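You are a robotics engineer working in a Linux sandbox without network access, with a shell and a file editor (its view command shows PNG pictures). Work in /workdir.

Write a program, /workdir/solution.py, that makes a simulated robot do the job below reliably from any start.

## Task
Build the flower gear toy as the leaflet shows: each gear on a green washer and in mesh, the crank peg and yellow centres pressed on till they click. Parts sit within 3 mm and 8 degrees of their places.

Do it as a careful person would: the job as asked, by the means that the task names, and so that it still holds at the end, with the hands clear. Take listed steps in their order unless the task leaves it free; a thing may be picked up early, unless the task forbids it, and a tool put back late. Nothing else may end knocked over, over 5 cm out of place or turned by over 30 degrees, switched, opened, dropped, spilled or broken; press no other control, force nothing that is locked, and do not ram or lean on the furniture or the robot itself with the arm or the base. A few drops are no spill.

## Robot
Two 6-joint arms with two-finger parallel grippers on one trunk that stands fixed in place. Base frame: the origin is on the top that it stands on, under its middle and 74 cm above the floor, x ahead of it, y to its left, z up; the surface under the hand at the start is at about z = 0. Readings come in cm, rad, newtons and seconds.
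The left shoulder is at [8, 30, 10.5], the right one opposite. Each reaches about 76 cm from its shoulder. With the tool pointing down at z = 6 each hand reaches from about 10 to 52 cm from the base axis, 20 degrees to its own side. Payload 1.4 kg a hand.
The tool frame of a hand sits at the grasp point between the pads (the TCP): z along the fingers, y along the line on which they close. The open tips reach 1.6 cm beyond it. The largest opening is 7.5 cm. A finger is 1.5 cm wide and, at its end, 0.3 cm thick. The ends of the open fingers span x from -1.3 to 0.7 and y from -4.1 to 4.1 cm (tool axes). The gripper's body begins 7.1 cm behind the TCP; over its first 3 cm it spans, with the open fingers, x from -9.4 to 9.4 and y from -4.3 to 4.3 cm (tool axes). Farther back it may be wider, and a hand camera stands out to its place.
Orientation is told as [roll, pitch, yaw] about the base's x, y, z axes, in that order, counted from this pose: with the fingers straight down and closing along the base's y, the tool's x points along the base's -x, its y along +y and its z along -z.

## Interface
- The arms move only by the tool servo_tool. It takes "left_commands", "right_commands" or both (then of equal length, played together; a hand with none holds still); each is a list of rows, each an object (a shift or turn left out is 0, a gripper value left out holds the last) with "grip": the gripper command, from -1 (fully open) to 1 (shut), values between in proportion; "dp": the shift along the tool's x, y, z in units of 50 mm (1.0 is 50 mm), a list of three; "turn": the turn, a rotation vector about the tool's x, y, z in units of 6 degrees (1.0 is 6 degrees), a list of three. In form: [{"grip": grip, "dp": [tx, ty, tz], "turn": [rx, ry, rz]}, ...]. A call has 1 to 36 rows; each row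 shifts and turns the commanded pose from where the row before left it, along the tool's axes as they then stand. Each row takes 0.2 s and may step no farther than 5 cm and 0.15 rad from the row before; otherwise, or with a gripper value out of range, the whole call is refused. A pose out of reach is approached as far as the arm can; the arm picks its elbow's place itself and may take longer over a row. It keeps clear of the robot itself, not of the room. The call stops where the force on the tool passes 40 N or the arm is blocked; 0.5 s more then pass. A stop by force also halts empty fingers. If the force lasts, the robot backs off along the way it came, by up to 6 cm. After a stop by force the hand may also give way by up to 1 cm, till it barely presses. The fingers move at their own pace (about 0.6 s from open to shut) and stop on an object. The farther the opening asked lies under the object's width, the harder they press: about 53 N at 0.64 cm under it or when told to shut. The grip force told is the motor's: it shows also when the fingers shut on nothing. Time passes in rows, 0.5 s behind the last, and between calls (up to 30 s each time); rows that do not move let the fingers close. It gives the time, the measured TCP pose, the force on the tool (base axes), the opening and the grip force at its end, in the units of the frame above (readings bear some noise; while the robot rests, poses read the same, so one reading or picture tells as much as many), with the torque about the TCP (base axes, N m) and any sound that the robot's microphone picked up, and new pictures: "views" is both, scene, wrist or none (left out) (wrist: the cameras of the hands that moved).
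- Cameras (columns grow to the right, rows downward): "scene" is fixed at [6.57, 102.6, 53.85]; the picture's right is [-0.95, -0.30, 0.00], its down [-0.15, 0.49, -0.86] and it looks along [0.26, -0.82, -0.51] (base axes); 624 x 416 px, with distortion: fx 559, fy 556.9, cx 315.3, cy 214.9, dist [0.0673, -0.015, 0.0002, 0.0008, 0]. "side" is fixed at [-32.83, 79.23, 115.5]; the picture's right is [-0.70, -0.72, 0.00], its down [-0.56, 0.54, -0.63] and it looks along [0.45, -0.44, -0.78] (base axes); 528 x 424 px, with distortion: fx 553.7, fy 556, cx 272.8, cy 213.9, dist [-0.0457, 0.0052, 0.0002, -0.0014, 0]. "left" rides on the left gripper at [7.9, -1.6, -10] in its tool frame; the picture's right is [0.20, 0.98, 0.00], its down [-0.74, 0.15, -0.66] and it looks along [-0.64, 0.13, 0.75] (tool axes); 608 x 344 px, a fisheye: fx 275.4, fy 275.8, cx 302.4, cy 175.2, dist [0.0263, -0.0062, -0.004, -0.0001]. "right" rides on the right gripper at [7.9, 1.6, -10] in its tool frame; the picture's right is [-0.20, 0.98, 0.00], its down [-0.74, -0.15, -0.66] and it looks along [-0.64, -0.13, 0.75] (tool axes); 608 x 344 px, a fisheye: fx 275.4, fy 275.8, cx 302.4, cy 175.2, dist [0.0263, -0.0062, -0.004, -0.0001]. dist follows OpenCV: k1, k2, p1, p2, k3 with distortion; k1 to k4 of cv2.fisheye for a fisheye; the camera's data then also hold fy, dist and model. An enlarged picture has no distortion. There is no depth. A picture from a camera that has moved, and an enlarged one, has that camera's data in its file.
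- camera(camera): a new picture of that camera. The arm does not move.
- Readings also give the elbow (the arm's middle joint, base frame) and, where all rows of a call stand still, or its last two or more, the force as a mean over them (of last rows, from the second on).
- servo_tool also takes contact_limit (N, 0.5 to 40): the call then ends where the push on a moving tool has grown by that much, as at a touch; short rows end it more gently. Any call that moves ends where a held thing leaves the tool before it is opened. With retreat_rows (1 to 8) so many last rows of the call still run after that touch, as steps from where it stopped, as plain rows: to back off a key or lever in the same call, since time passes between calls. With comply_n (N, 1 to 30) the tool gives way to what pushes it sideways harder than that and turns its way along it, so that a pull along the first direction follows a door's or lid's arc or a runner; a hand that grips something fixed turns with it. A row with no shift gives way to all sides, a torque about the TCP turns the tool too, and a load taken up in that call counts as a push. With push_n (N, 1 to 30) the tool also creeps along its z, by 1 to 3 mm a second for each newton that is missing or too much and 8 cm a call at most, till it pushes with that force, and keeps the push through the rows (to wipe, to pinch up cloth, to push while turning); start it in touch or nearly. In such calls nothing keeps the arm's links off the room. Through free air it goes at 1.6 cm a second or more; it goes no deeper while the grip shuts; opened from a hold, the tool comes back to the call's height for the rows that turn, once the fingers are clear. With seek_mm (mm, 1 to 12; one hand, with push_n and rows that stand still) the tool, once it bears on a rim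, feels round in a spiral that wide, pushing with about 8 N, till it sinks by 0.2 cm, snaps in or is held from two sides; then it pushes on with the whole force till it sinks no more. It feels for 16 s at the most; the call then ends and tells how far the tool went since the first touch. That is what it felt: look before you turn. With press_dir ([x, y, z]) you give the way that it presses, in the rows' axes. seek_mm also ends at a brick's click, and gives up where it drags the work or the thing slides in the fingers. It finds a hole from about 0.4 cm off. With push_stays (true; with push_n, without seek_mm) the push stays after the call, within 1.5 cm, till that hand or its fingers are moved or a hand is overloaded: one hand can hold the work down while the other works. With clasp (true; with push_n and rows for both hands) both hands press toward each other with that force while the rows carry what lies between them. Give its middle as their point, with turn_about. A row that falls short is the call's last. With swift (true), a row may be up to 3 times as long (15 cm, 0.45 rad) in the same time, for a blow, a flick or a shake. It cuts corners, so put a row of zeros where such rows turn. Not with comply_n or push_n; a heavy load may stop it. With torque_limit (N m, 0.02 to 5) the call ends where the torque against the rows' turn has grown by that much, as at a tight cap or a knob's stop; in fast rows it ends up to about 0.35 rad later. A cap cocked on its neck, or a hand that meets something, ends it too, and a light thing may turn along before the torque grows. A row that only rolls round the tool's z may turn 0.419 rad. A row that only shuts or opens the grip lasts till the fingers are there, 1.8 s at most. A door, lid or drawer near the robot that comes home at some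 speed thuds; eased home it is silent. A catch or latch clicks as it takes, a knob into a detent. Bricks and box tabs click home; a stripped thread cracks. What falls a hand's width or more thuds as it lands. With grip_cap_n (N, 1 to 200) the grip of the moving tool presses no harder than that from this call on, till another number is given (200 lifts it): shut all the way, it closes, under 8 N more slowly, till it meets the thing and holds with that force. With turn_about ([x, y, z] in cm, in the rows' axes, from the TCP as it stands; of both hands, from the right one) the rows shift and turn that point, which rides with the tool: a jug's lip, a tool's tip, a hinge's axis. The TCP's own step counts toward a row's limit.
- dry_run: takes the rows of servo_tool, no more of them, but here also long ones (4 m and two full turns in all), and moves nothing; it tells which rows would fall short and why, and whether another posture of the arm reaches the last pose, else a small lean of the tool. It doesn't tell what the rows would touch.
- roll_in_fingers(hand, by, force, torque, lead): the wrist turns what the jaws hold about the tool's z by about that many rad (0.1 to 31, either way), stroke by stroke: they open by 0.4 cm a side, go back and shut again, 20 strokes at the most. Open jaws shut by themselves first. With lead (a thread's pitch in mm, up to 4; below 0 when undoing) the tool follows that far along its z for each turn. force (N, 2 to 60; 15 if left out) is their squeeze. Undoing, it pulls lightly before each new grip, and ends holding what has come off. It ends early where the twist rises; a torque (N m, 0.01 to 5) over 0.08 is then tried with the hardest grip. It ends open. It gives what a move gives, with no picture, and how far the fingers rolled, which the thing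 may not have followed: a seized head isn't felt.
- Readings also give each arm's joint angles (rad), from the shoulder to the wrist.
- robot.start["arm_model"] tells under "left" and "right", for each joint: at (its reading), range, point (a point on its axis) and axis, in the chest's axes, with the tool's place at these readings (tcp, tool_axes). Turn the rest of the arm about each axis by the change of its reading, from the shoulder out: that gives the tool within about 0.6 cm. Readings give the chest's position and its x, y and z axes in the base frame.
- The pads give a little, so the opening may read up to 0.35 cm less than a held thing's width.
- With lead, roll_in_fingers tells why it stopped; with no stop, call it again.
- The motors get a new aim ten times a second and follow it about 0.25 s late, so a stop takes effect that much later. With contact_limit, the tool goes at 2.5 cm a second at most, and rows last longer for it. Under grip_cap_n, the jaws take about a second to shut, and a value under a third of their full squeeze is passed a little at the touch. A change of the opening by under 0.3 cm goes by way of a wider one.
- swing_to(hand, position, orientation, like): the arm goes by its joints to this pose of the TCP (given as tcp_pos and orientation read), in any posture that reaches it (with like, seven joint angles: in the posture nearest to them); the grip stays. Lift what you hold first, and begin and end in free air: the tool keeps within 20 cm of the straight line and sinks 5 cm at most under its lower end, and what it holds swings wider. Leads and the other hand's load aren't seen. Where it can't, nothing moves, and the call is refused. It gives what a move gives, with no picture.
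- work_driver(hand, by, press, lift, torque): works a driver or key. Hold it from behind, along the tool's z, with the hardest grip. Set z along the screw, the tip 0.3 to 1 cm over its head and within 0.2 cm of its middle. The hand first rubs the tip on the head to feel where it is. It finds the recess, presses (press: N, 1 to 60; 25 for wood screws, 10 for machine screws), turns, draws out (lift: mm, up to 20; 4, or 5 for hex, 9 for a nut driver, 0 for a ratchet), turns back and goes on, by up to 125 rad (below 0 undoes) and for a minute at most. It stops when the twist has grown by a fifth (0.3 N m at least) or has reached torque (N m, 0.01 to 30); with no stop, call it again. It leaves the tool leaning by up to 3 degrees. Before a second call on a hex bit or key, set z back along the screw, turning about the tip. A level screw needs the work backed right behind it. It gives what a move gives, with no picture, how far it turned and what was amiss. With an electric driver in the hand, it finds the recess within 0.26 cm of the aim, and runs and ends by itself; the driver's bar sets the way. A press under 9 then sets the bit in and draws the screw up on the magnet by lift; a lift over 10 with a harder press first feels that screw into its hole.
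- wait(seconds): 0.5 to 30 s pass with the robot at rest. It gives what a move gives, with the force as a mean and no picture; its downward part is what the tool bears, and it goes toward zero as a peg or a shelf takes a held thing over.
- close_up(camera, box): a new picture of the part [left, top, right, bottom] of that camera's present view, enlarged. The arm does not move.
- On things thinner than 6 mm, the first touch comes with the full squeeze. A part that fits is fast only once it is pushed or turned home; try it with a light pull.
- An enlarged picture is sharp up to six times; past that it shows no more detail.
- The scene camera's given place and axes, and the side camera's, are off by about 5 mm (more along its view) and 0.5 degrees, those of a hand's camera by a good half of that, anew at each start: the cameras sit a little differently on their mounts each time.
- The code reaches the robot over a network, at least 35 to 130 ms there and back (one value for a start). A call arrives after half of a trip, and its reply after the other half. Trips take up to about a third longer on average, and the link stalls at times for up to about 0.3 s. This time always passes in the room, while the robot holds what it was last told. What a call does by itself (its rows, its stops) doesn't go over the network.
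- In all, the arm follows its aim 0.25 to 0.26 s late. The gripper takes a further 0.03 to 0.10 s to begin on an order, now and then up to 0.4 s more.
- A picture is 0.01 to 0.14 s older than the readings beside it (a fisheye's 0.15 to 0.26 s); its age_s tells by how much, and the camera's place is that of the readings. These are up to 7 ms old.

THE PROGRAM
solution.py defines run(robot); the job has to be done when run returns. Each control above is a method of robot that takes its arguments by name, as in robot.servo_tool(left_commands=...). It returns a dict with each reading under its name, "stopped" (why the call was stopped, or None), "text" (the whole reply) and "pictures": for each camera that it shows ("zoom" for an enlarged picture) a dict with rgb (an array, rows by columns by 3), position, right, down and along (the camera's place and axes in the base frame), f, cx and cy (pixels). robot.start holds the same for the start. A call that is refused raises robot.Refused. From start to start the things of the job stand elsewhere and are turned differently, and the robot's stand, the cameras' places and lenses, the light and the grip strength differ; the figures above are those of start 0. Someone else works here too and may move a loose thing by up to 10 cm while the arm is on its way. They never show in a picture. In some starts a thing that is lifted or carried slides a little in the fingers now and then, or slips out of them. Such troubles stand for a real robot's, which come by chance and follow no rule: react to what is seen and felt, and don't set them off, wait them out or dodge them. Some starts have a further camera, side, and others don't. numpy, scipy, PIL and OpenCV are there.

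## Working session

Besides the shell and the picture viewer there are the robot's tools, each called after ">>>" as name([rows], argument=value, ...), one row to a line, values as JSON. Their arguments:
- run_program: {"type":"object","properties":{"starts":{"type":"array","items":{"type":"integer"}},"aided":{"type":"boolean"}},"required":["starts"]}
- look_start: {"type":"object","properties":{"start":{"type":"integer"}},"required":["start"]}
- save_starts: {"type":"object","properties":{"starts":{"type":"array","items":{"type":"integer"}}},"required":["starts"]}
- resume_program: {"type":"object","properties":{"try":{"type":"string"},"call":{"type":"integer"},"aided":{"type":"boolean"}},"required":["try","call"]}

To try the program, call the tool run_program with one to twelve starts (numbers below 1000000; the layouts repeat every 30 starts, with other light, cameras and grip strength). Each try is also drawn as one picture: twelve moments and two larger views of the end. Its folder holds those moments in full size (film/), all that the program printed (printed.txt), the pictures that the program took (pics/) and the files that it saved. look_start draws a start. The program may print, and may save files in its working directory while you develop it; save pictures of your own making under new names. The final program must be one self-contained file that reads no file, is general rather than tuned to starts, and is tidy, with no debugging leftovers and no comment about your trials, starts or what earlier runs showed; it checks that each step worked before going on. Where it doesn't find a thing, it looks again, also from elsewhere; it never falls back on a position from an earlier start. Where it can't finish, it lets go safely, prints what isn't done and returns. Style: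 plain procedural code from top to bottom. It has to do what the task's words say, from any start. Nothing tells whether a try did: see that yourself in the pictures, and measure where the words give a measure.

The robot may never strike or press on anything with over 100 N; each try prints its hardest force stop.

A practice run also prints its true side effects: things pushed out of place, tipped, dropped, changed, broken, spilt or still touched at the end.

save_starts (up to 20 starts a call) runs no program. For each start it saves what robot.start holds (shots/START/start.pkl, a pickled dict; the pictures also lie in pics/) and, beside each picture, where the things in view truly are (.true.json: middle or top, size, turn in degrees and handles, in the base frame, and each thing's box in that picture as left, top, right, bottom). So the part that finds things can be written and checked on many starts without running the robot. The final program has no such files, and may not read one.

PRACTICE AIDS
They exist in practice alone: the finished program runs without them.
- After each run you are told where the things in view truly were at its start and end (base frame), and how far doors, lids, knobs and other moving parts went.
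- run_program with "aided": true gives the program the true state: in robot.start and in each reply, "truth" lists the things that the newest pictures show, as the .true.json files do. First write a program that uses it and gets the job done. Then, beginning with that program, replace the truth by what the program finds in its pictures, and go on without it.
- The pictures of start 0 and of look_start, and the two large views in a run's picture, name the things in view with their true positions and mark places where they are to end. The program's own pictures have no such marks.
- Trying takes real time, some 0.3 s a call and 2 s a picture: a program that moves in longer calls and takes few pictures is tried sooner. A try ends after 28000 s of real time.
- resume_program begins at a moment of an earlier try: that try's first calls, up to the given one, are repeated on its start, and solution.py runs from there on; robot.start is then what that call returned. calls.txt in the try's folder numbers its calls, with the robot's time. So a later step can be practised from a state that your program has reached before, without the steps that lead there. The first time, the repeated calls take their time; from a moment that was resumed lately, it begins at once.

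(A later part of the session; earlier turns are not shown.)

```bash
cd /workdir && cat src/e_sight.py src/f_map.py src/g_plan.py
```

```text
# ---------------------------------------------------------------- measuring with the hand cameras

def sight(job, arm, picture, kind, what, start=None):
    """Fit a thing to its edges and, if enough of them are found, learn from it."""
    guess, doubt = expected(job, what, arm)
    found = fit(picture, job.shapes[kind], guess, 2 * doubt, start, None if kind == 'board' else 0.2)
    trace('sight', kind, picture, found, guess)
    if found.length < (18 if kind == 'board' else 1.5 * RADIUS[kind]):
        return False
    floor = np.diag([0.01] * 3 + [0.0005] * 3) ** 2
    if kind != 'board':
        ray = inverse(guess)[:3, 3] / np.linalg.norm(guess[:3, 3])
        floor = np.diag([0.015] * 3 + [0.03 / RADIUS[kind]] * 2 + [0.005]) ** 2
        floor[:3, :3] += np.outer(ray, ray) * (0.5 / RADIUS[kind]) ** 2
    absorb(job, what, arm, guess, 2 * doubt, found, floor)
    return True


def see_board(job, arm):
    """Measure the board, which may have been shifted since it was last seen."""
    guess = seen(job, 'board', arm)
    pose, score = locate(arm.picture, job.shapes['board'], guess, 12, np.radians([0, -4, 4, -8, 8, -14, 14]), 0.25)
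    there = locate(arm.picture, job.shapes['board'], guess, 0, [0], 0.25)[1]
    trace('board', round(score, 2), round(there, 2), untwist(inverse(guess) @ pose)[[0, 1, 5]])
    job.doubt[BOARD, BOARD] += np.diag([0.02, 0.02, 0.001]) ** 2
    if score < max(there + 0.12, 0.33):
        return there > 0.12 and sight(job, arm, arm.picture, 'board', 'board')
    if np.trace(expected(job, 'board', arm)[1][:3, :3]) < 0.5:
        shifted = pose_of(job, 'eye', arm) @ pose
        forget(job, BOARD, [*shifted[:2, 3], yaw_of(shifted)], [0.6, 0.6, 0.06])
    return sight(job, arm, arm.picture, 'board', 'board', pose)


def see_part(job, arm, picture, kind, what, slack, play):
    """Find a part within slack and a play of turn from where it is expected, and measure it."""
    turns = np.linspace(-play, play, 1 + 2 * int(play / 0.05)) if FOLDS[kind] else [0]
    pose, score = locate(picture, job.shapes[kind], seen(job, what, arm), slack, turns)
    trace('located', kind, what, round(score, 2), untwist(inverse(seen(job, what, arm)) @ pose)[[0, 1, 5]])
    return score > 0.35 and sight(job, arm, picture, kind, what, pose)


def zoomed(job, arm, kind, what):
    middle = moved(seen(job, what, arm), [0, 0, HEIGHT[kind] / 2])
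    return close_up(job, arm, middle, max(RADIUS[kind], HEIGHT[kind] / 3) + 0.9)


def see_held(job, arm):
    """Measure the part in the fingers, which may have slid since it was last seen."""
    job.doubt[HELD, HELD] += np.diag([0.08, 0.08, 0.04, 0.012, 0.012, 0.03]) ** 2
    found = see_part(job, arm, zoomed(job, arm, arm.held, 'held'), arm.held, 'held', 0.8, 0.11)
    trace('held', job, arm)
    return found


def see_mounted(job, arm, place, height_doubt):
    """Measure a part on its place: how far it stands above its seat, or None. Its turn is noted."""
    job.part = place.pose
    forget(job, PART, 0, [0.04, 0.04, height_doubt, 0.02, 0.02, 0.2])
    picture = zoomed(job, arm, place.kind, 'mounted')
    if not see_part(job, arm, picture, place.kind, 'mounted', 1.2, np.pi / max(FOLDS[place.kind], 1)):
        return None
    trace('mounted', place.kind, job.state[PART][:3], np.degrees(job.state[PART][3:]))
    place.pose = place.pose @ flat(0, 0, 0, job.state[PART][5])
    return job.state[PART][2]


def see_stud(job, arm, part):
    """Turn the red gear's pose by whole teeth, so that its stud stands at STUD_TURN."""
    job.part = flat(*part.pose[:2, 3], 0, yaw_of(part.pose))
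    forget(job, PART, 0, [0.6, 0.6, 0.005, 0.003, 0.003, 0.1])
    picture = zoomed(job, arm, 'red', 'loose')
    if not see_part(job, arm, picture, 'red', 'loose', 0.6, 0.11):
        return
    pose, (offset, radius, height) = seen(job, 'loose', arm), STUD
    shading = cv2.GaussianBlur(np.log(picture['image'].sum(2) + 30), (0, 0), 1.5)
    scores = []
    for tooth in range(TEETH['red']):
        stud = pose @ flat(0, 0, 0, STUD_TURN + tooth * 2 * STUD_TURN) @ flat(offset, 0, DISC)
        eye = inverse(stud)[:3, 3]
        rims = [outline([('red', 0, lathe([(r, 0), (r, height)]))], eye, 0.01)[0] for r in (0.6 * radius, 1.4 * radius)]
        patch = np.zeros(shading.shape, np.uint8)
        cv2.fillConvexPoly(patch, cv2.convexHull(pixels(picture, moved(stud, rims[1])).astype(np.int32)), 1)
        scores.append(np.hypot(*np.gradient(shading))[patch > 0].mean() if patch.any() else 0)
    part.pose = pose_of(job, 'loose') @ flat(0, 0, 0, np.argmax(scores) * 2 * STUD_TURN)
    part.stud_seen = part.picture
    trace('stud', job, part, np.array(scores), picture, pose)


def see_fingertips(job, arm):
    """Learn how the camera sits on the hand from where the two fingertips show."""
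    corners = np.array([[TIP_CORNER[0], side * (arm.opening / 2 + TIP_CORNER[1]), TIP_CORNER[2]] for side in (1, -1)])
    picture = close_up(job, arm, moved(seen(job, 'hand', arm), corners.mean(0)), arm.opening / 2 + 1.5)

    def tips(state):
        return pixels(picture, moved(seen(job, 'hand', arm, state), corners))

    hsv = hsv_of(cv2.GaussianBlur(picture['image'], (0, 0), 0.8))
    dark = cv2.morphologyEx(looks('dark', hsv).astype(np.uint8), cv2.MORPH_OPEN, np.ones((3, 3)))
    coloured = np.any([looks(colour, hsv) for colour in HUES], axis=0) & (dark == 0)
    span = int(picture['f'] / 14)
    spots = []
    for x, y in tips(job.state).astype(int):
        left, top = max(x - span, 0), max(y - span, 0)
        labels = cv2.connectedComponents(dark[top:y + 2 * span, left:x + span])[1]
        if not labels[-1].any() or coloured[top:y + span // 2, left:x + span].mean() > 0.04:
            return
        rows, columns = np.nonzero(labels == np.bincount(labels[-1][labels[-1] > 0]).argmax())
        if rows.min() == 0 or (rows < rows.min() + span / 4).sum() > span ** 2 / 10:
            return
        spots.append([left + columns[rows < rows.min() + span / 11].mean(), top + rows.min()])
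    trace('tips', picture, np.array(spots), tips(job.state))
    correct(job, lambda state: (tips(state) - spots).ravel(), np.eye(4) * (span * 0.025) ** 2)
    arm.tips_seen += 1


def find_board(job, views):
    """Search whole pictures for the board, then calibrate the arms on every picture that shows it."""
    finds = [locate(view.picture, job.shapes['board'], inverse(pose_of(job, 'eye', view)) @ flat(30, 0), 40,
                    np.radians(np.arange(0, 360, 5)), 0.4) for view in views]
    order = np.argsort([-score for _, score in finds])
    trace('finds', np.round([score for _, score in finds], 2))
    pose, score = finds[order[0]]
    if score < 0.45:
        return False
    pose = pose_of(job, 'eye', views[order[0]]) @ pose
    forget(job, BOARD, [*pose[:2, 3], yaw_of(pose)], [5, 5, 0.2])
    sightings = 0
    for index in order:
        let_drift(job, views[index], 0)
        sightings += see_board(job, views[index])
    return sightings > 0


# ---------------------------------------------------------------- what stands on the table

def from_board(job, points):
    """How far points are from the board's slab."""
    local = moved(inverse(pose_of(job, 'board')), points)
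    beside = np.linalg.norm(np.maximum(np.abs(local[..., :2]) - BOARD_HALF, 0), axis=-1)
    return np.maximum(beside, local[..., 2] - BOARD_TOP)


def from_leaflet(job, points):
    if job.leaflet is None:
        return np.full(points.shape[:-1], 99.0)
    (half, height, lean), (x, y, z) = LEAFLET, np.moveaxis(moved(inverse(job.leaflet), points), -1, 0)
    return np.max([z * np.sin(lean) - x * np.cos(lean), np.abs(y) - half, z - height], axis=0)


def from_rod(start, end, points):
    along = end - start
    share = np.clip(((points - start) * along).sum(-1) / (along ** 2).sum(-1), 0, 1)
    return np.linalg.norm(points - start - share[..., None] * along, axis=-1)


def from_posts(posts, points):
    """How far points are from upright cylinders, given as rows of x, y, radius and height."""
    x, y, radius, height = np.reshape(posts, (-1, 4)).T
    beside = np.hypot(points[..., :1] - x, points[..., 1:2] - y) - radius
    return np.maximum(beside, points[..., 2:] - height).min(-1, initial=99)


def posts_of(kind, pose):
    x, y, z = pose[:3, 3]
    if kind in GEARS:
        return [(x, y, RADIUS[kind], z + DISC), (x, y, 1.0, z + HEIGHT[kind])]
    return [(x, y, RADIUS[kind], z + HEIGHT[kind])]


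def board_posts(job, skip=None):
    """The axles and the parts that have been put on, save for those that stand at skip."""
    board = pose_of(job, 'board')
    posts = [(*moved(board, [x, y, 0])[:2], 0.4, AXLE_TOP) for x, y in AXLES]
    posts += [post for part in job.built for post in posts_of(part.kind, board @ part.pose)]
    return [post for post in posts if skip is None or apart(post, skip) > 0.5]


def loose_posts(job, skip=None):
    return [post for part in job.loose for post in posts_of(part.kind, part.pose)
            if skip is None or apart(post, skip) > 0.5]


def map_table(job, views):
    """Mark where bare wood shows, and find the leaflet as a long white edge that rises from it."""
    cells = grid(MAP_X, MAP_Y, 0)
    wood, white = np.zeros((2, *cells.shape[:2]))
    for view in views:
        eye = pose_of(job, 'eye', view)
        hsv = sampled(view.picture, moved(inverse(eye), cells))
        free = from_board(job, cells + (eye[:3, 3] - cells) * BOARD_TOP / eye[2, 3]) > 1
        weight = free * (from_board(job, cells) > 1) / np.linalg.norm(cells - eye[:3, 3], axis=-1) ** 2
        wood += weight * looks('wood', hsv)
        white += weight * looks('white', hsv)
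    job.wood = wood > white / 2
    evidence = np.where(job.wood, -1, white > 0)
    around, best = grid(*[np.arange(-54, 55) * 0.5] * 2, 0), 0.25
    for yaw in np.radians(np.arange(-90, 91, 2)):
        behind, along, _ = np.moveaxis(np.abs(around @ spin(2, yaw) - [2, 0, 0]) - [2, LEAFLET[0], 0], -1, 0)
        front = (around @ spin(2, yaw))[..., 0] < 0
        template = 1.0 * (behind < 0) * np.where(along < 0, 1, -4.0 * (along < 5)) - front * (behind < 4) * (along < 5)
        score, shift = best_match([evidence], [template])
        if score > best:
            best, job.leaflet = score, flat(*cells[len(MAP_Y) // 2, len(MAP_X) // 2, :2] + shift * 0.5, 0, yaw)
    trace('leaflet', best, job.leaflet[:2, 3], np.degrees(yaw_of(job.leaflet)))
    walls = cv2.morphologyEx(((evidence > 0) & (from_leaflet(job, cells) > 5)).astype(np.uint8), cv2.MORPH_OPEN,
                             np.ones((17, 17)))
    job.walls = cv2.distanceTransform(1 - walls, cv2.DIST_L2, 3) * 0.5
    job.evidence = evidence


def on_map(layer, points):
    rows = np.clip(np.searchsorted(MAP_Y, points[..., 1]), 0, len(MAP_Y) - 1)
    return layer[rows, np.clip(np.searchsorted(MAP_X, points[..., 0]), 0, len(MAP_X) - 1)]


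def turns_of(kind):
    return np.arange(8) * np.pi / 4 / FOLDS[kind] if FOLDS[kind] else [0]


def scan(job, view):
    """Bring the list of loose parts up to date with a picture."""
    eye = pose_of(job, 'eye', view)
    cell, steps = 0.15, np.arange(-42, 42, 0.15)
    cells = grid(steps + eye[0, 3], steps + eye[1, 3], 0.6)
    hsv = sampled(view.picture, moved(inverse(eye), cells))
    bare = looks('wood', hsv)
    for part in job.loose:
        near = np.linalg.norm(cells[..., :2] - part.pose[:2, 3], axis=-1) < RADIUS[part.kind] / 2 + 0.05 * part.range
        if near.any() and bare[near].mean() > 0.97:
            strike(job, part)
    for kind in HEIGHT:
        mask = cv2.morphologyEx(looks(kind, hsv).astype(np.uint8), cv2.MORPH_OPEN, np.ones((3, 3)))
        _, _, boxes, middles = cv2.connectedComponentsWithStats(mask)
        for box, middle in zip(boxes[1:], middles[1:]):
            spot = cells[0, 0] + [*middle * cell, 0]
            ray = np.linspace(spot, eye[:3, 3], 80)
            hidden = min(from_board(job, ray).min(), from_leaflet(job, ray).min() + 0.5,
                         from_posts(board_posts(job), ray).min()) < 0.1
            if hidden or not 1 < box[4] * cell ** 2 / RADIUS[kind] ** 2 < 7 * max(1, HEIGHT[kind] / RADIUS[kind]):
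                continue
            pose, score = locate(view.picture, job.shapes[kind], inverse(eye) @ flat(*spot[:2]), 3, turns_of(kind), 0.09)
            trace('blob', kind, spot[:2], round(score, 2), round(np.linalg.norm(pose[:3, 3])))
            if score > 0.5:
                note(job, SimpleNamespace(kind=kind, pose=eye @ pose, range=np.linalg.norm(pose[:3, 3]) / score ** 2,
                                          picture=view.picture))


def strike(job, part):
    job.loose = [other for other in job.loose if other is not part]


def note(job, part):
    """Enter a sighting in the list of loose parts, unless that part has been seen much better."""
    for known in job.loose:
        gap = apart(known.pose[:2, 3], part.pose[:2, 3])
        if known.kind == part.kind and known.picture is not part.picture and (
                part.kind not in (WASHER, CENTRE) or gap < 1 + 0.03 * (known.range + part.range)):
            if part.range < max(1.2 * known.range, 40):
                vars(known).update(vars(part))
            return
    job.loose.append(part)


# ---------------------------------------------------------------- planning

def hand_balls(arm, opening):
    """Balls (x, y, z, radius) in the hand's frame that stand for its fingers, body and camera."""
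    balls = [(4.4, 0, 14, 2.9), (4.4, 0, 19, 2.9), (*arm.mount[:3, 3] + [0, 0, 1], 2.2)]
    balls += [(x, y, z, 0.5) for x in (-0.2, 4.4, 8.9) for y in (-3.8, 0, 3.8) for z in (5.5, 10.5)]
    for z, radius in zip(np.linspace(-1.6, 4.5, 8), np.linspace(0.15, 0.75, 8)):
        back = np.interp(z, *FINGER_BACK)
        balls += [(x, side * (opening / 2 + radius), z + radius, radius) for side in (1, -1)
                  for x in np.linspace(TIP_CORNER[0] + radius, back - radius, 3 + int(back / 2))]
    return np.array(balls)


def placed(arm, q, balls):
    """The middles and radii of the hand's balls and of the wrist's motor, for rows of joint angles."""
    poses = forward(arm, q)
    motor = skeleton(arm, q)[:, 3] + spin(2, q[:, 0]) @ spin(1, q[:, 1:4].sum(1) - np.pi) @ [7, 0, 1]
    points = balls[:, :3] @ poses[:, :3, :3].transpose(0, 2, 1) + poses[:, None, :3, 3]
    return np.hstack([points, motor[:, None]]), np.r_[balls[:, 3], 3.5]


def room(job, arm, q, balls, posts):
    """The hand's clearance from what stands on the table."""
    points, radii = placed(arm, q, balls)
    return (np.min([from_board(job, points), from_posts(posts, points), from_leaflet(job, points) - 1,
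                    on_map(job.walls, points) - 2], axis=0) - radii).min(1)


def elbow_room(job, arm, q, balls):
    """The hand's rough clearance from its own arm, the mast and the other arm at rest."""
    reading = q - job.state[arm.terms][OFFSET]
    (points, radii), joints = placed(arm, reading, balls), skeleton(arm, reading)[:, :, None]
    other = other_arm(job, arm)
    rest = stance(other, *PARKED)
    chain = [other.base, *skeleton(other, backward(other, rest))]
    rods = [(arm.base, joints[:, 0], 6.5), (joints[:, 0], joints[:, 1], 3.5), (*MAST, 6), (chain[-1], rest[:3, 3], 10)]
    rods += [(a, b, 7) for a, b in zip(chain, chain[1:])]
    return (np.min([from_rod(a, b, points) - radius for a, b, radius in rods], axis=0) - radii).min(1)


def other_arm(job, arm):
    return job.arms[arm.name == HANDS[0]]


def strain(job, arm, poses, balls, posts):
    """The cost of hand poses: infinite out of reach or in collision, and rising as room runs short."""
    q = backward(arm, poses)
    cost, reached = np.full(len(q), np.inf), within_reach(job, arm, q)
    if reached.any():
        things, robot = room(job, arm, q[reached], balls, posts), elbow_room(job, arm, q[reached], balls)
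        tight = 3 * np.maximum(1 - things, 0) ** 2 + 0.15 * np.maximum(2.5 - robot, 0) ** 2
        cost[reached] = np.where((things > 0.08) & (robot > -2), tight, np.inf)
    for refused in arm.refused:
        cost += 4 * (np.abs(q - refused).max(1) < 0.14)
    return cost


def heading_of(arm, point):
    return np.arctan2(point[1] - arm.base[1], point[0] - arm.base[0])


def best_yaw(job, arm, kind, point, lean, rise, yaws=None):
    """The cheapest hand yaw, and its cost, for holding a part at a point and some way above it."""
    heading = heading_of(arm, point)
    yaws = heading + np.radians(np.arange(-110, 111, 10)) if yaws is None else np.array(yaws)
    posts = board_posts(job, point) + loose_posts(job, point)
    poses = hand_at(np.add(point, [0, 0, GRIP_LEVEL[kind]]), yaws, lean)
    cost = 0.3 * wrapped(yaws - heading) ** 2
    for height, opening in ((0, WIDTH[kind]), (0, OPENING[kind]), (rise, OPENING[kind])):
        cost += strain(job, arm, lifted(poses, height + 0.4 * (point[2] > 0)), hand_balls(arm, opening), posts) / 2
    return cost.min(), yaws[cost.argmin()]


def grip_yaws(part):
    """The hand yaws at which the pads meet a washer's petal squarely, or pass the red gear's stud."""
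    if part.kind == WASHER:
        return yaw_of(part.pose) + np.pi / 2 + np.arange(10) * np.pi / 5
    if getattr(part, 'stud_seen', None) is part.picture:
        return yaw_of(part.pose) + STUD_TURN + np.radians([0, -8, 8, 150, 165, 180, 195, 210])
    return None


def free_spots(job, kind):
    """Points of bare table with room for a part and the fingers, those handiest for both arms first."""
    spots = grid(np.arange(0, 55, 3.0), np.arange(-45, 46, 3.0), 0).reshape(-1, 3)
    spare = np.min([from_board(job, spots), from_posts(loose_posts(job), spots), from_leaflet(job, spots) - 5], axis=0)
    bare = on_map(job.wood, spots[:, None] + ring(RADIUS[kind] + 1, RADIUS[kind] + 1, 0, count=12)).all(1)
    reaches = np.array([np.linalg.norm(spots - arm.base, axis=1) for arm in job.arms])
    cost = reaches.max(0) + 2 * np.maximum(28 - reaches.min(0), 0) + 2 * np.maximum(25 - spots[:, 0], 0) - 2 * np.minimum(spare, 7)
    order = np.argsort(cost)
    return spots[order][(bare & (spare > RADIUS[kind] + 2.2))[order]]


def plan_for(job, part, place):
    """The cheapest way to bring a part to its place: straight there, or to a spot from where that is possible."""
    kind, ways = part.kind, [(arm, lean) for arm in job.arms for lean in LEANS]
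    lift, target = HEIGHT[kind] - GRIP_LEVEL[kind] + 1.4, seat_of(job, place)[:3, 3]
    picks = [best_yaw(job, arm, kind, part.pose[:3, 3], lean, lift, grip_yaws(part)) for arm, lean in ways]
    pick = np.array([cost + 2 * abs(lean) + 0.4 * (part.picture is not arm.picture)
                     for (cost, _), (arm, lean) in zip(picks, ways)])
    finish = np.array([best_yaw(job, arm, kind, target, lean, AXLE_TOP + 1 - target[2])[0] + 12 * lean ** 2
                       if -0.3 < lean < 0.4 else np.inf for arm, lean in ways])
    costs, spot = pick + finish, None
    for candidate in free_spots(job, kind)[:24] if costs.min() > finish.min() + pick.min() + 2 else []:
        there = np.array([best_yaw(job, arm, kind, candidate, lean, lift)[0] for arm, lean in ways])
        relayed = pick + there + (there + finish).min() + 2
        if relayed.min() < costs.min() and apart(candidate, part.pose[:2, 3]) > 4:
            costs, spot = relayed, candidate
    best = costs.argmin()
    return SimpleNamespace(cost=costs[best], arm=ways[best][0], lean=ways[best][1], yaw=picks[best][1], spot=spot)


def seat_of(job, place):
    return pose_of(job, 'board') @ place.pose


def grip_of(job):
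    return job.grip @ twist(job.state[HELD])


def travel_height(job):
    return max(post[3] for post in board_posts(job)) + 1.5


def balls_with_load(job, arm):
    balls = hand_balls(arm, max(arm.opening, 2))
    if arm.held is None:
        return balls
    rim = np.vstack([ring(r, r, 0.3, count=12) for r in np.arange(RADIUS[arm.held] - 0.3, 0, -1.2)])
    return np.vstack([balls, np.c_[moved(grip_of(job), rim), np.full(len(rim), 0.3)]])


def raised(job, arm, q, balls, posts, height, farthest):
    """Joint angles like q with the hand brought up to a height, drawn in or leaning back where it has to."""
    pose = forward(arm, q)
    tips = moved(pose, TIP_MIDDLE)
    outward = flat(*tips, heading_of(arm, tips))
    reach = apart(tips, arm.base)
    pulls, leans = (part.ravel() for part in np.meshgrid([0, 2, 5, 9, 14, -3, -7, -12], [0, 0.15, 0.3, 0.5]))
    shifts = np.outer(pulls + max(reach - farthest, 0), [-1, 0, 0])
    poses = outward @ frame(spin(1, -leans), shifts) @ inverse(outward) @ pose
    lowest = (poses[:, 2, :3] @ balls[:, :3].T - balls[:, 3]).min(1) + poses[:, 2, 3]
    poses[:, 2, 3] += np.maximum(height - lowest, 0)
    return backward(arm, poses[np.argmin(strain(job, arm, poses, balls, posts) + np.abs(pulls) / 8 + 2 * leans)])


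def allowed(job, arm, path, last):
    """Whether the robot would follow true joint angles to the last without falling short."""
    samples = [*path[::len(path) // 24 + 1][1:], path[-1], last]
    poses = forward(arm, np.array([arm.aim, *(aim_for(job, arm, true, np.zeros(6)) for true in samples)]))
    rows = [row_between(a, b) for a, b in zip(poses, poses[1:])]
    text = job.robot.dry_run(**{arm.name + '_commands': rows})['text']
    if not text.startswith('every row is in reach'): trace('dry run:', text[:200])
    return text.startswith('every row is in reach')


def go(job, arm, pose, onward=None, **options):
    """Travel to a pose by a route that keeps clear of everything, if the onward pose can be reached from there."""
    if not arm.in_step:
        get_in_step(job, arm)
    balls, posts = balls_with_load(job, arm), board_posts(job) + loose_posts(job)
    start, goal = true_angles(job, arm), backward(arm, pose)
    last = goal if onward is None else backward(arm, onward)
    for above, farthest in ((None, 99), (0, 99), (2.5, 99), (0, 40), (2.5, 30)):
        if above is None and np.linalg.norm(pose[:3, 3] - forward(arm, start)[:3, 3]) > 12:
            continue
        route = [start, goal]
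        if above is not None:
            route[1:1] = [raised(job, arm, q, balls, posts, travel_height(job) + above, farthest) for q in route]
        path = np.vstack([np.linspace(a, b, 2 + int(np.abs(b - a).max() / 0.03)) for a, b in zip(route, route[1:])])
        clear = room(job, arm, path, balls, posts)
        if clear.min() > min(clear[0], clear[-1], 1.1) - 0.15 and allowed(job, arm, path, last):
            trace('go', above, farthest, clear[[0, -1]], round(clear.min(), 2))
            corners = [b for a, b in zip(route, route[1:]) if np.abs(b - a).max() > 0.005 or b is goal]
            if follow(job, arm, corners, **{'rest': 1, **options}) and np.abs(arm.aim - arm.q).max() < 0.045:
                return True
            arm.aim, arm.in_step = arm.q, False
            break
    trace('! go failed', arm.name, pose[:3, 3], clear[[0, -1]], clear.min())
    if arm.held is None or holding(arm):
        arm.refused.append(last)
    return False


def holding(arm):
    return arm.held is not None and abs(arm.opening - WIDTH[arm.held] + 0.15) < 0.45


def look_at(job, arm, point, yaw, lean, opening):
    """Look at a point from back along the hand's axis, as near to a given yaw and lean as there is room for."""
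    choices = [(turn, tilt, back) for turn in (0, -0.3, 0.3, -0.7, 0.7, -1.2, 1.2, -2, 2)
               for tilt in (lean, 0, 0.2, 0.4, 0.6, 0.8) for back in (0, 3, 8, 16)]
    poses = np.array([hand_at(point, yaw + turn, tilt) @ flat(0, 0, (travel_height(job) - point[2]) / np.cos(tilt) + back)
                      for turn, tilt, back in choices])
    wish = np.abs(np.subtract(choices, [0, lean, 0])) @ [1, 2, 0.2]
    for _ in range(3):
        cost = wish + strain(job, arm, poses, hand_balls(arm, opening), board_posts(job) + loose_posts(job))
        if cost.min() < np.inf and go(job, arm, poses[cost.argmin()], opening=opening, look=True):
            return True
    return False
```

```bash
cd /workdir && cat src/h_job.py tmp/dbg.py tmp/tr.py
```

```text
# ---------------------------------------------------------------- handling a part

def tip_height(job, arm, state=None):
    corners = moved(pose_of(job, 'hand', arm, state), [[x, 0, TIP_CORNER[2]] for x in (TIP_CORNER[0], 0.8)])
    return corners[:, 2].min()


def bear_on(job, arm, hand, height):
    """Sink by hand(z) until height(state) stops following, and learn from it that this height is zero."""
    for depth in (0.5, 1.0, 1.5):
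        if not sink(job, arm, hand(-depth)):
            return False
        if height(job.state) > 0.27 - depth:
            slope = slopes(lambda state: np.array([height(state)]), job.state)[0]
            trace('touch', round(height(job.state), 2), depth, round(np.sqrt(slope @ job.doubt @ slope), 2))
            if abs(height(job.state)) > 0.3 + 3 * np.sqrt(slope @ job.doubt @ slope):
                return False
            correct(job, lambda state: np.array([height(state)]), np.eye(1) * 0.1 ** 2)
            return True
    return False


def pick(job, arm, part, yaw, lean):
    """Come down round a loose part until the fingertips touch, grip it and lift it."""
    kind = part.kind
    floor = DISC * (kind in GEARS)
    job.part = flat(*part.pose[:2, 3], 0, yaw_of(part.pose))
    forget(job, PART, 0, [0.6, 0.6, 0.005, 0.003, 0.003, 0.1])

    def hand(height):
        return hand_at([*pose_of(job, 'loose')[:2, 3], floor + height], yaw + job.state[PART][5], lean)

    if not go(job, arm, hand(HEIGHT[kind] - floor + 1), hand(0), opening=OPENING[kind], look=True):
        return False
    if not see_part(job, arm, arm.picture, kind, 'loose', 2, 0.11):
        return False
    if apart(hand(0)[:2, 3], pose_of(job, 'hand', arm)[:2, 3]) > 0.3:
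        settle(job, arm, hand(HEIGHT[kind] - floor + 0.7), look=True)
        if not see_part(job, arm, arm.picture, kind, 'loose', 0.6, 0.06):
            return False
    for _ in range(3):
        down = settle(job, arm, hand(0.5)) and bear_on(job, arm, hand, lambda state: tip_height(job, arm, state) - floor)
        trace('astride', (inverse(hand(0)) @ pose_of(job, 'hand', arm))[:3, 3])
        if not down or apart(hand(0)[:2, 3], pose_of(job, 'hand', arm)[:2, 3]) < 0.22:
            break
    if down and GRIP_LEVEL[kind] > floor:
        down = settle(job, arm, hand(GRIP_LEVEL[kind]))
    if down:
        arm.held, arm.lean = kind, lean
        steer(job, arm, [], opening=0, rest=3, grip_cap_n=25)
    if not holding(arm):
        trace('! pick failed', down, arm.opening)
        let_go(job, arm, OPENING[kind], HEIGHT[kind] + 1)
        return False
    upright = inverse(hand_at([0, 0, GRIP_LEVEL[kind]], 0, lean))
    lying = inverse(upright) @ inverse(pose_of(job, 'hand', arm)) @ pose_of(job, 'loose')
    job.grip = upright @ flat(lying[0, 3], 0, lying[2, 3] * (kind == PEG), yaw_of(lying))
    forget(job, HELD, 0, [0.12, 0.12, 0.08 if kind == PEG else 0.02, 0.01, 0.01, 0.04])
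    strike(job, part)
    rise(job, arm, 2.4, grip_cap_n=200, look=True)
    if holding(arm):
        see_held(job, arm)
    return holding(arm)


def let_go(job, arm, opening, height, **options):
    """Ease any push, open the fingers and lift the hand."""
    sink(job, arm, pose_of(job, 'hand', arm))
    steer(job, arm, [], opening=opening, rest=2, grip_cap_n=200)
    arm.held = None
    rise(job, arm, height, **options)


def turn_in_hand(job, arm):
    return yaw_of(hand_at([0, 0, 0], 0, arm.lean) @ grip_of(job))


def put_down(job, arm, spots):
    """Stand the held part on the first of some spots of the table that the hand can get to."""
    kind = arm.held
    for spot in spots:
        cost, yaw = best_yaw(job, arm, kind, spot, arm.lean, HEIGHT[kind] - GRIP_LEVEL[kind] + 1.4)
        seat = flat(*spot, yaw + turn_in_hand(job, arm))

        def hand(height):
            return lifted(seat, height) @ inverse(grip_of(job))

        if not holding(arm):
            break
        if cost < 8 and go(job, arm, hand(2), hand(0), look=True):
            see_held(job, arm)
            if settle(job, arm, hand(0.6)) and holding(arm):
                bear_on(job, arm, hand, lambda state: pose_of(job, 'held', arm, state)[2, 3])
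                pose = pose_of(job, 'held', arm)
                job.loose.append(SimpleNamespace(kind=kind, pose=flat(*pose[:2, 3], 0, yaw_of(pose)), range=60, picture=None))
                let_go(job, arm, OPENING[kind], HEIGHT[kind] - GRIP_LEVEL[kind] + 1.4)
                return True
    return False


def stud_place(red):
    return red.pose @ flat(0, 0, 0, STUD_TURN) @ flat(STUD[0], 0, DISC)


def built(job, kind):
    return next(place for place in job.built if place.kind == kind)


def above_seat(job, arm, place, state=None):
    """Where the held part's foot is, counted from its seat along the base's axes."""
    return (pose_of(job, 'held', arm, state) - pose_of(job, 'board', arm, state) @ place.pose)[:3, 3]


def hand_over(job, place, height, shift=(0, 0), turn=0.0):
    return flat(*shift, height) @ seat_of(job, place) @ flat(0, 0, 0, turn) @ inverse(grip_of(job))


def line_up(job, arm, place, shift):
    """Bring the held part to rest just over its pin, by sight and then by the readings."""
    height = PIN[place.kind] + 0.4
    for _ in range(4):
        if not settle(job, arm, hand_over(job, place, height, shift), look=True, rest=0) or not holding(arm):
            return False
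        seen_both = see_board(job, arm) & see_held(job, arm)
        if place.kind == PEG:
            see_mounted(job, arm, built(job, 'red'), 0.02)
            place.pose = stud_place(built(job, 'red')) @ flat(0, 0, 0, place.turn - yaw_of(stud_place(built(job, 'red'))))
        trace('over', seen_both, above_seat(job, arm, place) - [*shift, height])
        if apart(above_seat(job, arm, place), shift) > 1.5 or not seen_both:
            return False
        if apart(above_seat(job, arm, place), shift) < 0.3:
            break
    bias = np.zeros(2)
    for attempt in range(4):
        miss = above_seat(job, arm, place)[:2] - shift
        if np.hypot(*miss) < 0.06:
            break
        bias -= 0.6 * miss * (attempt > 0)
        if not settle(job, arm, hand_over(job, place, height - 0.1, shift + bias)):
            return False
        trace('aligned', above_seat(job, arm, place) - [*shift, height - 0.1])
    place.shift = shift + bias
    return True


def wiggle(job, arm, place, twirl):
    """Press lightly while the part circles round its pin and turns to and fro."""
    height = above_seat(job, arm, place)[2] - 0.6
    angles = np.linspace(0, 2 * np.pi, 9)
    poses = [hand_over(job, place, height, 0.15 * np.array([np.cos(a), np.sin(a)]), twirl * np.sin(a)) for a in angles]
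    return follow(job, arm, [backward(arm, pose) for pose in poses], pace=0.15)


def press_home(job, arm, place):
    """Push a part that is on its pin down to its seat; a centre or the peg until it clicks."""
    if place.kind in (CENTRE, PEG):
        for depth in (1.0, 1.7, 2.5):
            if job.sounds[-1:] in (['snap'], ['click']):
                break
            sink(job, arm, hand_over(job, place, -depth, place.shift))
            trace('press', depth, above_seat(job, arm, place))
        return job.sounds[-1:] in (['snap'], ['click'])
    for twirl in (0.08, 0.14, 0.22, 0.3, None):
        height = above_seat(job, arm, place)[2]
        goal = height - 1.1 if height > PIN[place.kind] - 0.9 else -0.35
        sink(job, arm, hand_over(job, place, goal, place.shift), pace=0.5)
        trace('down', goal, above_seat(job, arm, place))
        if above_seat(job, arm, place)[2] < 0.35 or not holding(arm):
            break
        if twirl and above_seat(job, arm, place)[2] > goal + 0.5:
            wiggle(job, arm, place, twirl * (place.kind in GEARS))
            trace('wiggled', twirl, above_seat(job, arm, place))
    return above_seat(job, arm, place)[2] < 0.35


def mount(job, arm, place):
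    """Carry the held part to its place and put it on. Returns whether it went home."""
    kind, pin = place.kind, PIN[place.kind]
    hover = max(AXLE_TOP + 0.8 - place.pose[2, 3], pin + 0.8)
    for _ in range(4):
        seat, turn = seat_of(job, place), turn_in_hand(job, arm)
        yaws = yaw_of(seat) - turn + np.arange(FOLDS[kind]) * 2 * np.pi / FOLDS[kind] if place.in_mesh else None
        cost, yaw = best_yaw(job, arm, kind, seat[:3, 3], arm.lean, hover + 0.2, yaws)
        if cost > 12 or not holding(arm):
            return False
        place.pose = place.pose @ flat(0, 0, 0, yaw + turn - yaw_of(seat))
        place.turn = yaw_of(place.pose)
        trace('mount', kind, round(cost, 1), round(np.degrees(wrapped(yaw - heading_of(arm, seat[:3, 3])))))
        if go(job, arm, hand_over(job, place, hover), hand_over(job, place, 0)):
            break
    else:
        return False
    for shift in np.array(SEARCH) @ spin(2, yaw)[:2, :2].T:
        if not line_up(job, arm, place, shift):
            return False
        job.sounds = []
        sink(job, arm, hand_over(job, place, max(pin - 1.1, -0.35), place.shift))
        height = above_seat(job, arm, place)[2]
        trace('sunk', above_seat(job, arm, place), 'pin', pin)
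        if height < pin - 0.3 and press_home(job, arm, place):
            return holding(arm)
        if not holding(arm):
            return False
        if abs(above_seat(job, arm, place)[2] - pin) < 0.5:
            job.doubt[HELD, HELD][2, 2] += 0.1 ** 2
            correct(job, lambda state: above_seat(job, arm, place, state)[2:] - pin + 0.05, np.eye(1) * 0.08 ** 2)
        else:
            rise(job, arm, pin + 0.5 - above_seat(job, arm, place)[2])
    return False


# ---------------------------------------------------------------- the job

def use(job, arm):
    other = other_arm(job, arm)
    other.parked = other.parked or go(job, other, stance(other, *PARKED))
    arm.parked = False


def look_round(job, arm, point, yaw=None, lean=0.0, opening=WIDEST - 0.5):
    """Look at a point and take in all that the picture shows."""
    use(job, arm)
    if not look_at(job, arm, point, heading_of(arm, point) if yaw is None else yaw, lean, opening):
        return False
    if arm.tips_seen < 2:
        see_fingertips(job, arm)
    see_board(job, arm)
    scan(job, arm)
    return True


def survey(job):
    """Look over the table with both hands: find the board, the leaflet and the parts."""
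    views = [SimpleNamespace(**vars(arm)) for arm in job.arms]
    for stances in (SURVEY, [(heading + 0.45, reach, 17, turn + 0.6, 0.3) for heading, reach, _, turn, _ in SURVEY]):
        for arm in job.arms:
            get_in_step(job, arm)
            for place, opening in zip(stances, (7, 3, 0.3)):
                follow(job, arm, [backward(arm, stance(arm, *place))], pace=4, opening=opening, look=True, rest=1)
                views.append(SimpleNamespace(**vars(arm)))
                if opening > 1:
                    see_fingertips(job, arm)
            arm.parked = follow(job, arm, [backward(arm, stance(arm, *PARKED))], pace=4)
        if find_board(job, views):
            break
    else:
        return False
    map_table(job, views)
    for arm in job.arms:
        ends = moved(pose_of(job, 'board'), [[x, 0, BOARD_TOP] for x in (-7, 7)])
        if look_round(job, arm, min(ends, key=lambda end: apart(end, arm.base))):
            views.append(SimpleNamespace(**vars(arm)))
    map_table(job, views)
    job.loose = []
    for view in views:
        scan(job, view)
    return True


def candidates(job, kind):
    """The loose parts of a kind, as many as are still needed, from those nearest to the board."""
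    needed = (len(AXLES) if kind in (WASHER, CENTRE) else 1) - sum(place.kind == kind for place in job.built)
    parts = [part for part in job.loose if part.kind == kind]
    return sorted(parts, key=lambda part: apart(part.pose[:2, 3], job.state[BOARD]))[:needed]


def search(job, kind):
    """Look over the table from further places, where least has been seen first, until a part of a kind shows."""
    points = grid(np.arange(-10, 65, 14.0), np.arange(-70, 71, 14.0), 0).reshape(-1, 3)
    points = points[(np.hypot(*(points[:, :2] - job.state[BOARD][:2]).T) < 58) & (from_leaflet(job, points) > 3)]
    unknown = on_map(job.evidence == 0, points[:, None] + grid(*[np.arange(-8, 9)] * 2, 0).reshape(-1, 3)).mean(1)
    bare = on_map(job.wood, points[:, None] + ring(9, 9, 0)).mean(1)
    order = np.argsort(-np.minimum(unknown, 0.1) - 0.1 * bare)
    for point in points[order][bare[order] > 0.25][:16]:
        if candidates(job, kind):
            break
        trace('search', kind, point)
        look_round(job, min(job.arms, key=lambda arm: abs(apart(point, arm.base) - 25)), point, lean=0.2)
    return bool(candidates(job, kind))


def bring(job, place):
    """Fetch a part and put it on its place, beginning anew whenever a step fails."""
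    kind = place.kind
    for _ in range(40):
        if not candidates(job, kind) and not search(job, kind):
            return False
        part = max(candidates(job, kind), key=lambda part: (any(part.picture is arm.picture and arm.aimed is part
                                                                for arm in job.arms), part.pose[1, 3]))
        plan = plan_for(job, part, place)
        arm = plan.arm
        trace('plan', kind, part.pose[:2, 3], arm.name, round(plan.cost, 1), 'lean', round(np.degrees(plan.lean)), 'yaw', round(np.degrees(wrapped(plan.yaw - heading_of(arm, part.pose[:3, 3])))), plan.spot)
        if part.picture is not arm.picture or arm.aimed is not part:
            arm.aimed = part
            if look_round(job, arm, part.pose[:3, 3], plan.yaw, plan.lean, OPENING[kind]):
                if part.picture is not arm.picture:
                    strike(job, part)
                elif kind == 'red':
                    see_stud(job, arm, part)
            continue
        if plan.cost == np.inf:
            return False
        if not pick(job, arm, part, plan.yaw, plan.lean):
            pass
        elif plan.spot is None and mount(job, arm, place):
            let_go(job, arm, WIDTH[kind] + 1.0, max(HEIGHT[kind] - GRIP_LEVEL[kind], PIN[kind]) + 0.9, look=True)
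            see_board(job, arm)
            height = see_mounted(job, arm, place, 0.5)
            trace('placed', job, place, height)
            job.built.append(place)
            return True
        elif holding(arm):
            rise(job, arm, 1.5)
            put_down(job, arm, [*([] if plan.spot is None else [plan.spot]), *free_spots(job, kind)])
        if arm.held is not None:
            trace('!! lost', kind, job.reply['time_s'], job.reply['stopped'])
            below = pose_of(job, 'held', arm)[:3, 3] * [1, 1, 0]
            let_go(job, arm, OPENING[kind], 1.5)
            look_round(job, arm, below)
    return False


def meshing(index, phase, other):
    """The turn of the gear on one axle that meshes with the gear on a neighbouring axle at a given turn."""
    towards = np.arctan2(*(AXLES[other] - AXLES[index])[::-1])
    return towards + np.pi - (np.pi - TEETH[GEARS[index]] * (towards - phase)) / TEETH[GEARS[other]]


def gear_place(job, index):
    """The place of a gear, turned to mesh with the nearest gears on either side, through those still missing."""
    phases = []
    for step in (1, -1):
        for first in (index + step, index + 2 * step):
            if 0 <= first < len(GEARS) and any(place.kind == GEARS[first] for place in job.built):
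                phase = yaw_of(built(job, GEARS[first]).pose)
                for k in range(first, index, -step):
                    phase = meshing(k, phase, k - step)
                phases.append(phase)
                break
    pitch = 2 * np.pi / TEETH[GEARS[index]]
    phase = phases[0] + wrapped(phases[-1] - phases[0], pitch) / 2 if phases else 0
    trace('phases', GEARS[index], np.degrees(wrapped(np.array(phases) - phase, pitch)))
    return SimpleNamespace(kind=GEARS[index], pose=flat(*AXLES[index], BOARD_TOP + HEIGHT[WASHER], phase), in_mesh=bool(phases))


def places(job):
    """The places in the leaflet's order; each is worked out once those before it are filled."""
    from_left = sorted(AXLES, key=lambda axle: -moved(pose_of(job, 'board'), [*axle, 0])[1])
    for axle in from_left:
        yield SimpleNamespace(kind=WASHER, pose=flat(*axle, BOARD_TOP), in_mesh=False)
    for index in (4, 2, 0, 3, 1):
        yield gear_place(job, index)
    yield SimpleNamespace(kind=PEG, pose=stud_place(built(job, 'red')), in_mesh=False)
    for axle in from_left:
        yield SimpleNamespace(kind=CENTRE, pose=flat(*axle, AXLE_SHOULDER), in_mesh=False)


def run(robot):
    job = begin(robot)
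    if not survey(job):
        print('Not done: the board was not found.')
        return
    for place in places(job):
        if not bring(job, place):
            print('Not done:', place.kind, len(job.built))
            break
    else:
        print('Done')
    for arm in job.arms:
        use(job, arm)


import pickle, os, traceback
np.set_printoptions(precision=2, suppress=True, linewidth=200)
TRACE = []
def slim(p): return {k: v for k, v in p.items() if k != 'image'}
def truth(job, name, p):
    T = [t for t in job.reply.get('truth', []) if name in t['name']]
    return min(T, key=lambda t: apart(t['centre'], p)) if T else None
NAME = {WASHER: 'washer', CENTRE: 'centre', PEG: 'peg', **dict.fromkeys(GEARS, 'petal gear')}
def trace(tag, *a):
    n = len(TRACE)
    if tag == 'call':
        job, arm, aim = a; r = job.reply; h = arm.name
        print('      . %.0fs c%d %s lag %s w %.2f F %s' % (r['time_s'], CALLS[0], h[0], ((aim - arm.q) * 1e3).round().astype(int), arm.opening, np.round(r.get(h + '_mean force', r[h + '_wrist_force']), 0)), r['stopped'] or '', {k: v for k, v in r.items() if not k.startswith(('left_', 'right_', 'chest')) and k not in ('truth', 'pictures', 'text', 'time_s', 'stopped')} or '')
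        if r['stopped']: print('!! stopped', r['time_s'], r['stopped'], arm.held)
    elif tag == 'sight':
        kind, picture, found, guess = a
        d = untwist(inverse(guess) @ found.pose)
        print('  #%d sight %s len %.1f share %.2f noise %.2f d' % (n, kind, found.length, found.share, getattr(found, 'noise', 0)), d[:3] * 10, np.degrees(d[3:]))
        TRACE.append((tag, kind, slim(picture), found.pose, guess, found.length, found.share))
    elif tag == 'tips':
        picture, spots, pred = a
        print('  #%d tips' % n, (spots - pred).ravel())
        TRACE.append((tag, slim(picture), spots, pred))
    elif tag == 'held':
        job, arm = a; G = hand_at([0, 0, GRIP_LEVEL[arm.held]], 0, arm.lean) @ grip_of(job)
        print('   held', arm.held, G[:3, 3], np.degrees([np.arcsin(-G[1, 2]), np.arcsin(G[0, 2]), yaw_of(G)]))
    elif tag == 'stud':
        job, part, scores, picture, pose = a; t = truth(job, 'petal gear', part.pose[:2, 3])
        print('  #%d stud' % n, (scores / np.median(scores)), 'yaw - true', t and round(np.degrees(wrapped(yaw_of(part.pose) - np.radians(t['yaw'])))))
        TRACE.append(('sight', 'red', slim(picture), pose, pose, scores, 'stud'))
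    elif tag == 'placed':
        job, place, height = a; t = truth(job, NAME[place.kind], seat_of(job, place)[:2, 3])
        print('== placed', place.kind, '%.0fs' % job.reply['time_s'], height if height is None else round(height, 2), 'turn', round(np.degrees(wrapped(yaw_of(place.pose) - place.turn)), 1), 'true', t and (t['centre'], t['tilt'], t['yaw']))
    elif tag == 'blob': pass
    elif tag[0] == '!': print(tag, *a)
    else: print('  ', tag, *a)
CALLS = [0]
class Counted:
    def __init__(self, robot): self.robot = robot; self.start = robot.start; self.Refused = robot.Refused
    def __getattr__(self, name):
        def call(**k):
            CALLS[0] += 1
            return getattr(self.robot, name)(**k)
        return call
_log = open('log.txt', 'w')
_print = print
def print(*a):
    _print(*a, file=_log, flush=True)
    if str(a[0]).startswith(('Not done', 'Done', '!!')): _print(*a)
_run = run
def run(robot):
    try: _run(Counted(robot))
    except Exception: print('!!', traceback.format_exc()[-700:])
    finally: pickle.dump(TRACE, open('trace.pkl', 'wb'))
import sys,pickle,glob,cv2,numpy as np
sys.path.insert(0,'/workdir')
ns={'trace':lambda *a:0};exec(''.join(open(f).read() for f in sorted(glob.glob('/workdir/src/[a-z]_*.py'))),ns);globals().update(ns)
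def drawn(t,n):
    if t[0]=='tips':
        im=t[1]['rgb'][:,:,::-1].copy()
        for u in t[2]: cv2.circle(im,tuple(np.round(u).astype(int)),3,(0,255,255),1)
    else:
        _,kind,pic,pose=t[:4];im=pic['rgb'][:,:,::-1].copy();sh=shape_of(kind) if kind!='stud' else stud_shape()
        P,D,C=outline(sh,inverse(pose)[:3,3],4*np.linalg.norm(pose[:3,3])/pic['f'])
        ok,e,_=edges(balanced(pic,pic['gain']),pose,P,D,C,3)
        for u,o in zip(pixels(pic,moved(pose,P)),ok): cv2.circle(im,tuple(np.round(u).astype(int)),1 if im.shape[0]>400 else 0,(0,255,255) if o else (255,0,0),-1)
    cv2.putText(im,'#%d'%n,(5,20),0,.7,(0,0,255),2);return im
if __name__=='__main__':
    T=pickle.load(open(glob.glob('/workdir/runs/%s*/trace.pkl'%sys.argv[1])[0],'rb'))
    ims=[drawn(T[int(n)],int(n)) for n in sys.argv[2:]]
    rows=[]
    for i in range(0,len(ims),3):
        r=ims[i:i+3];H=max(x.shape[0] for x in r);c=np.zeros((H,608*3,3),np.uint8)
        for k,x in enumerate(r): c[:x.shape[0],608*k:608*k+x.shape[1]]=x[:,:608]
        rows.append(c)
    im=np.vstack(rows)[:,:608*min(3,len(ims))];cv2.imwrite('/workdir/tmp/a.png',cv2.resize(im,None,fx=.75,fy=.75,interpolation=cv2.INTER_AREA) if len(ims)>3 else im)
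```

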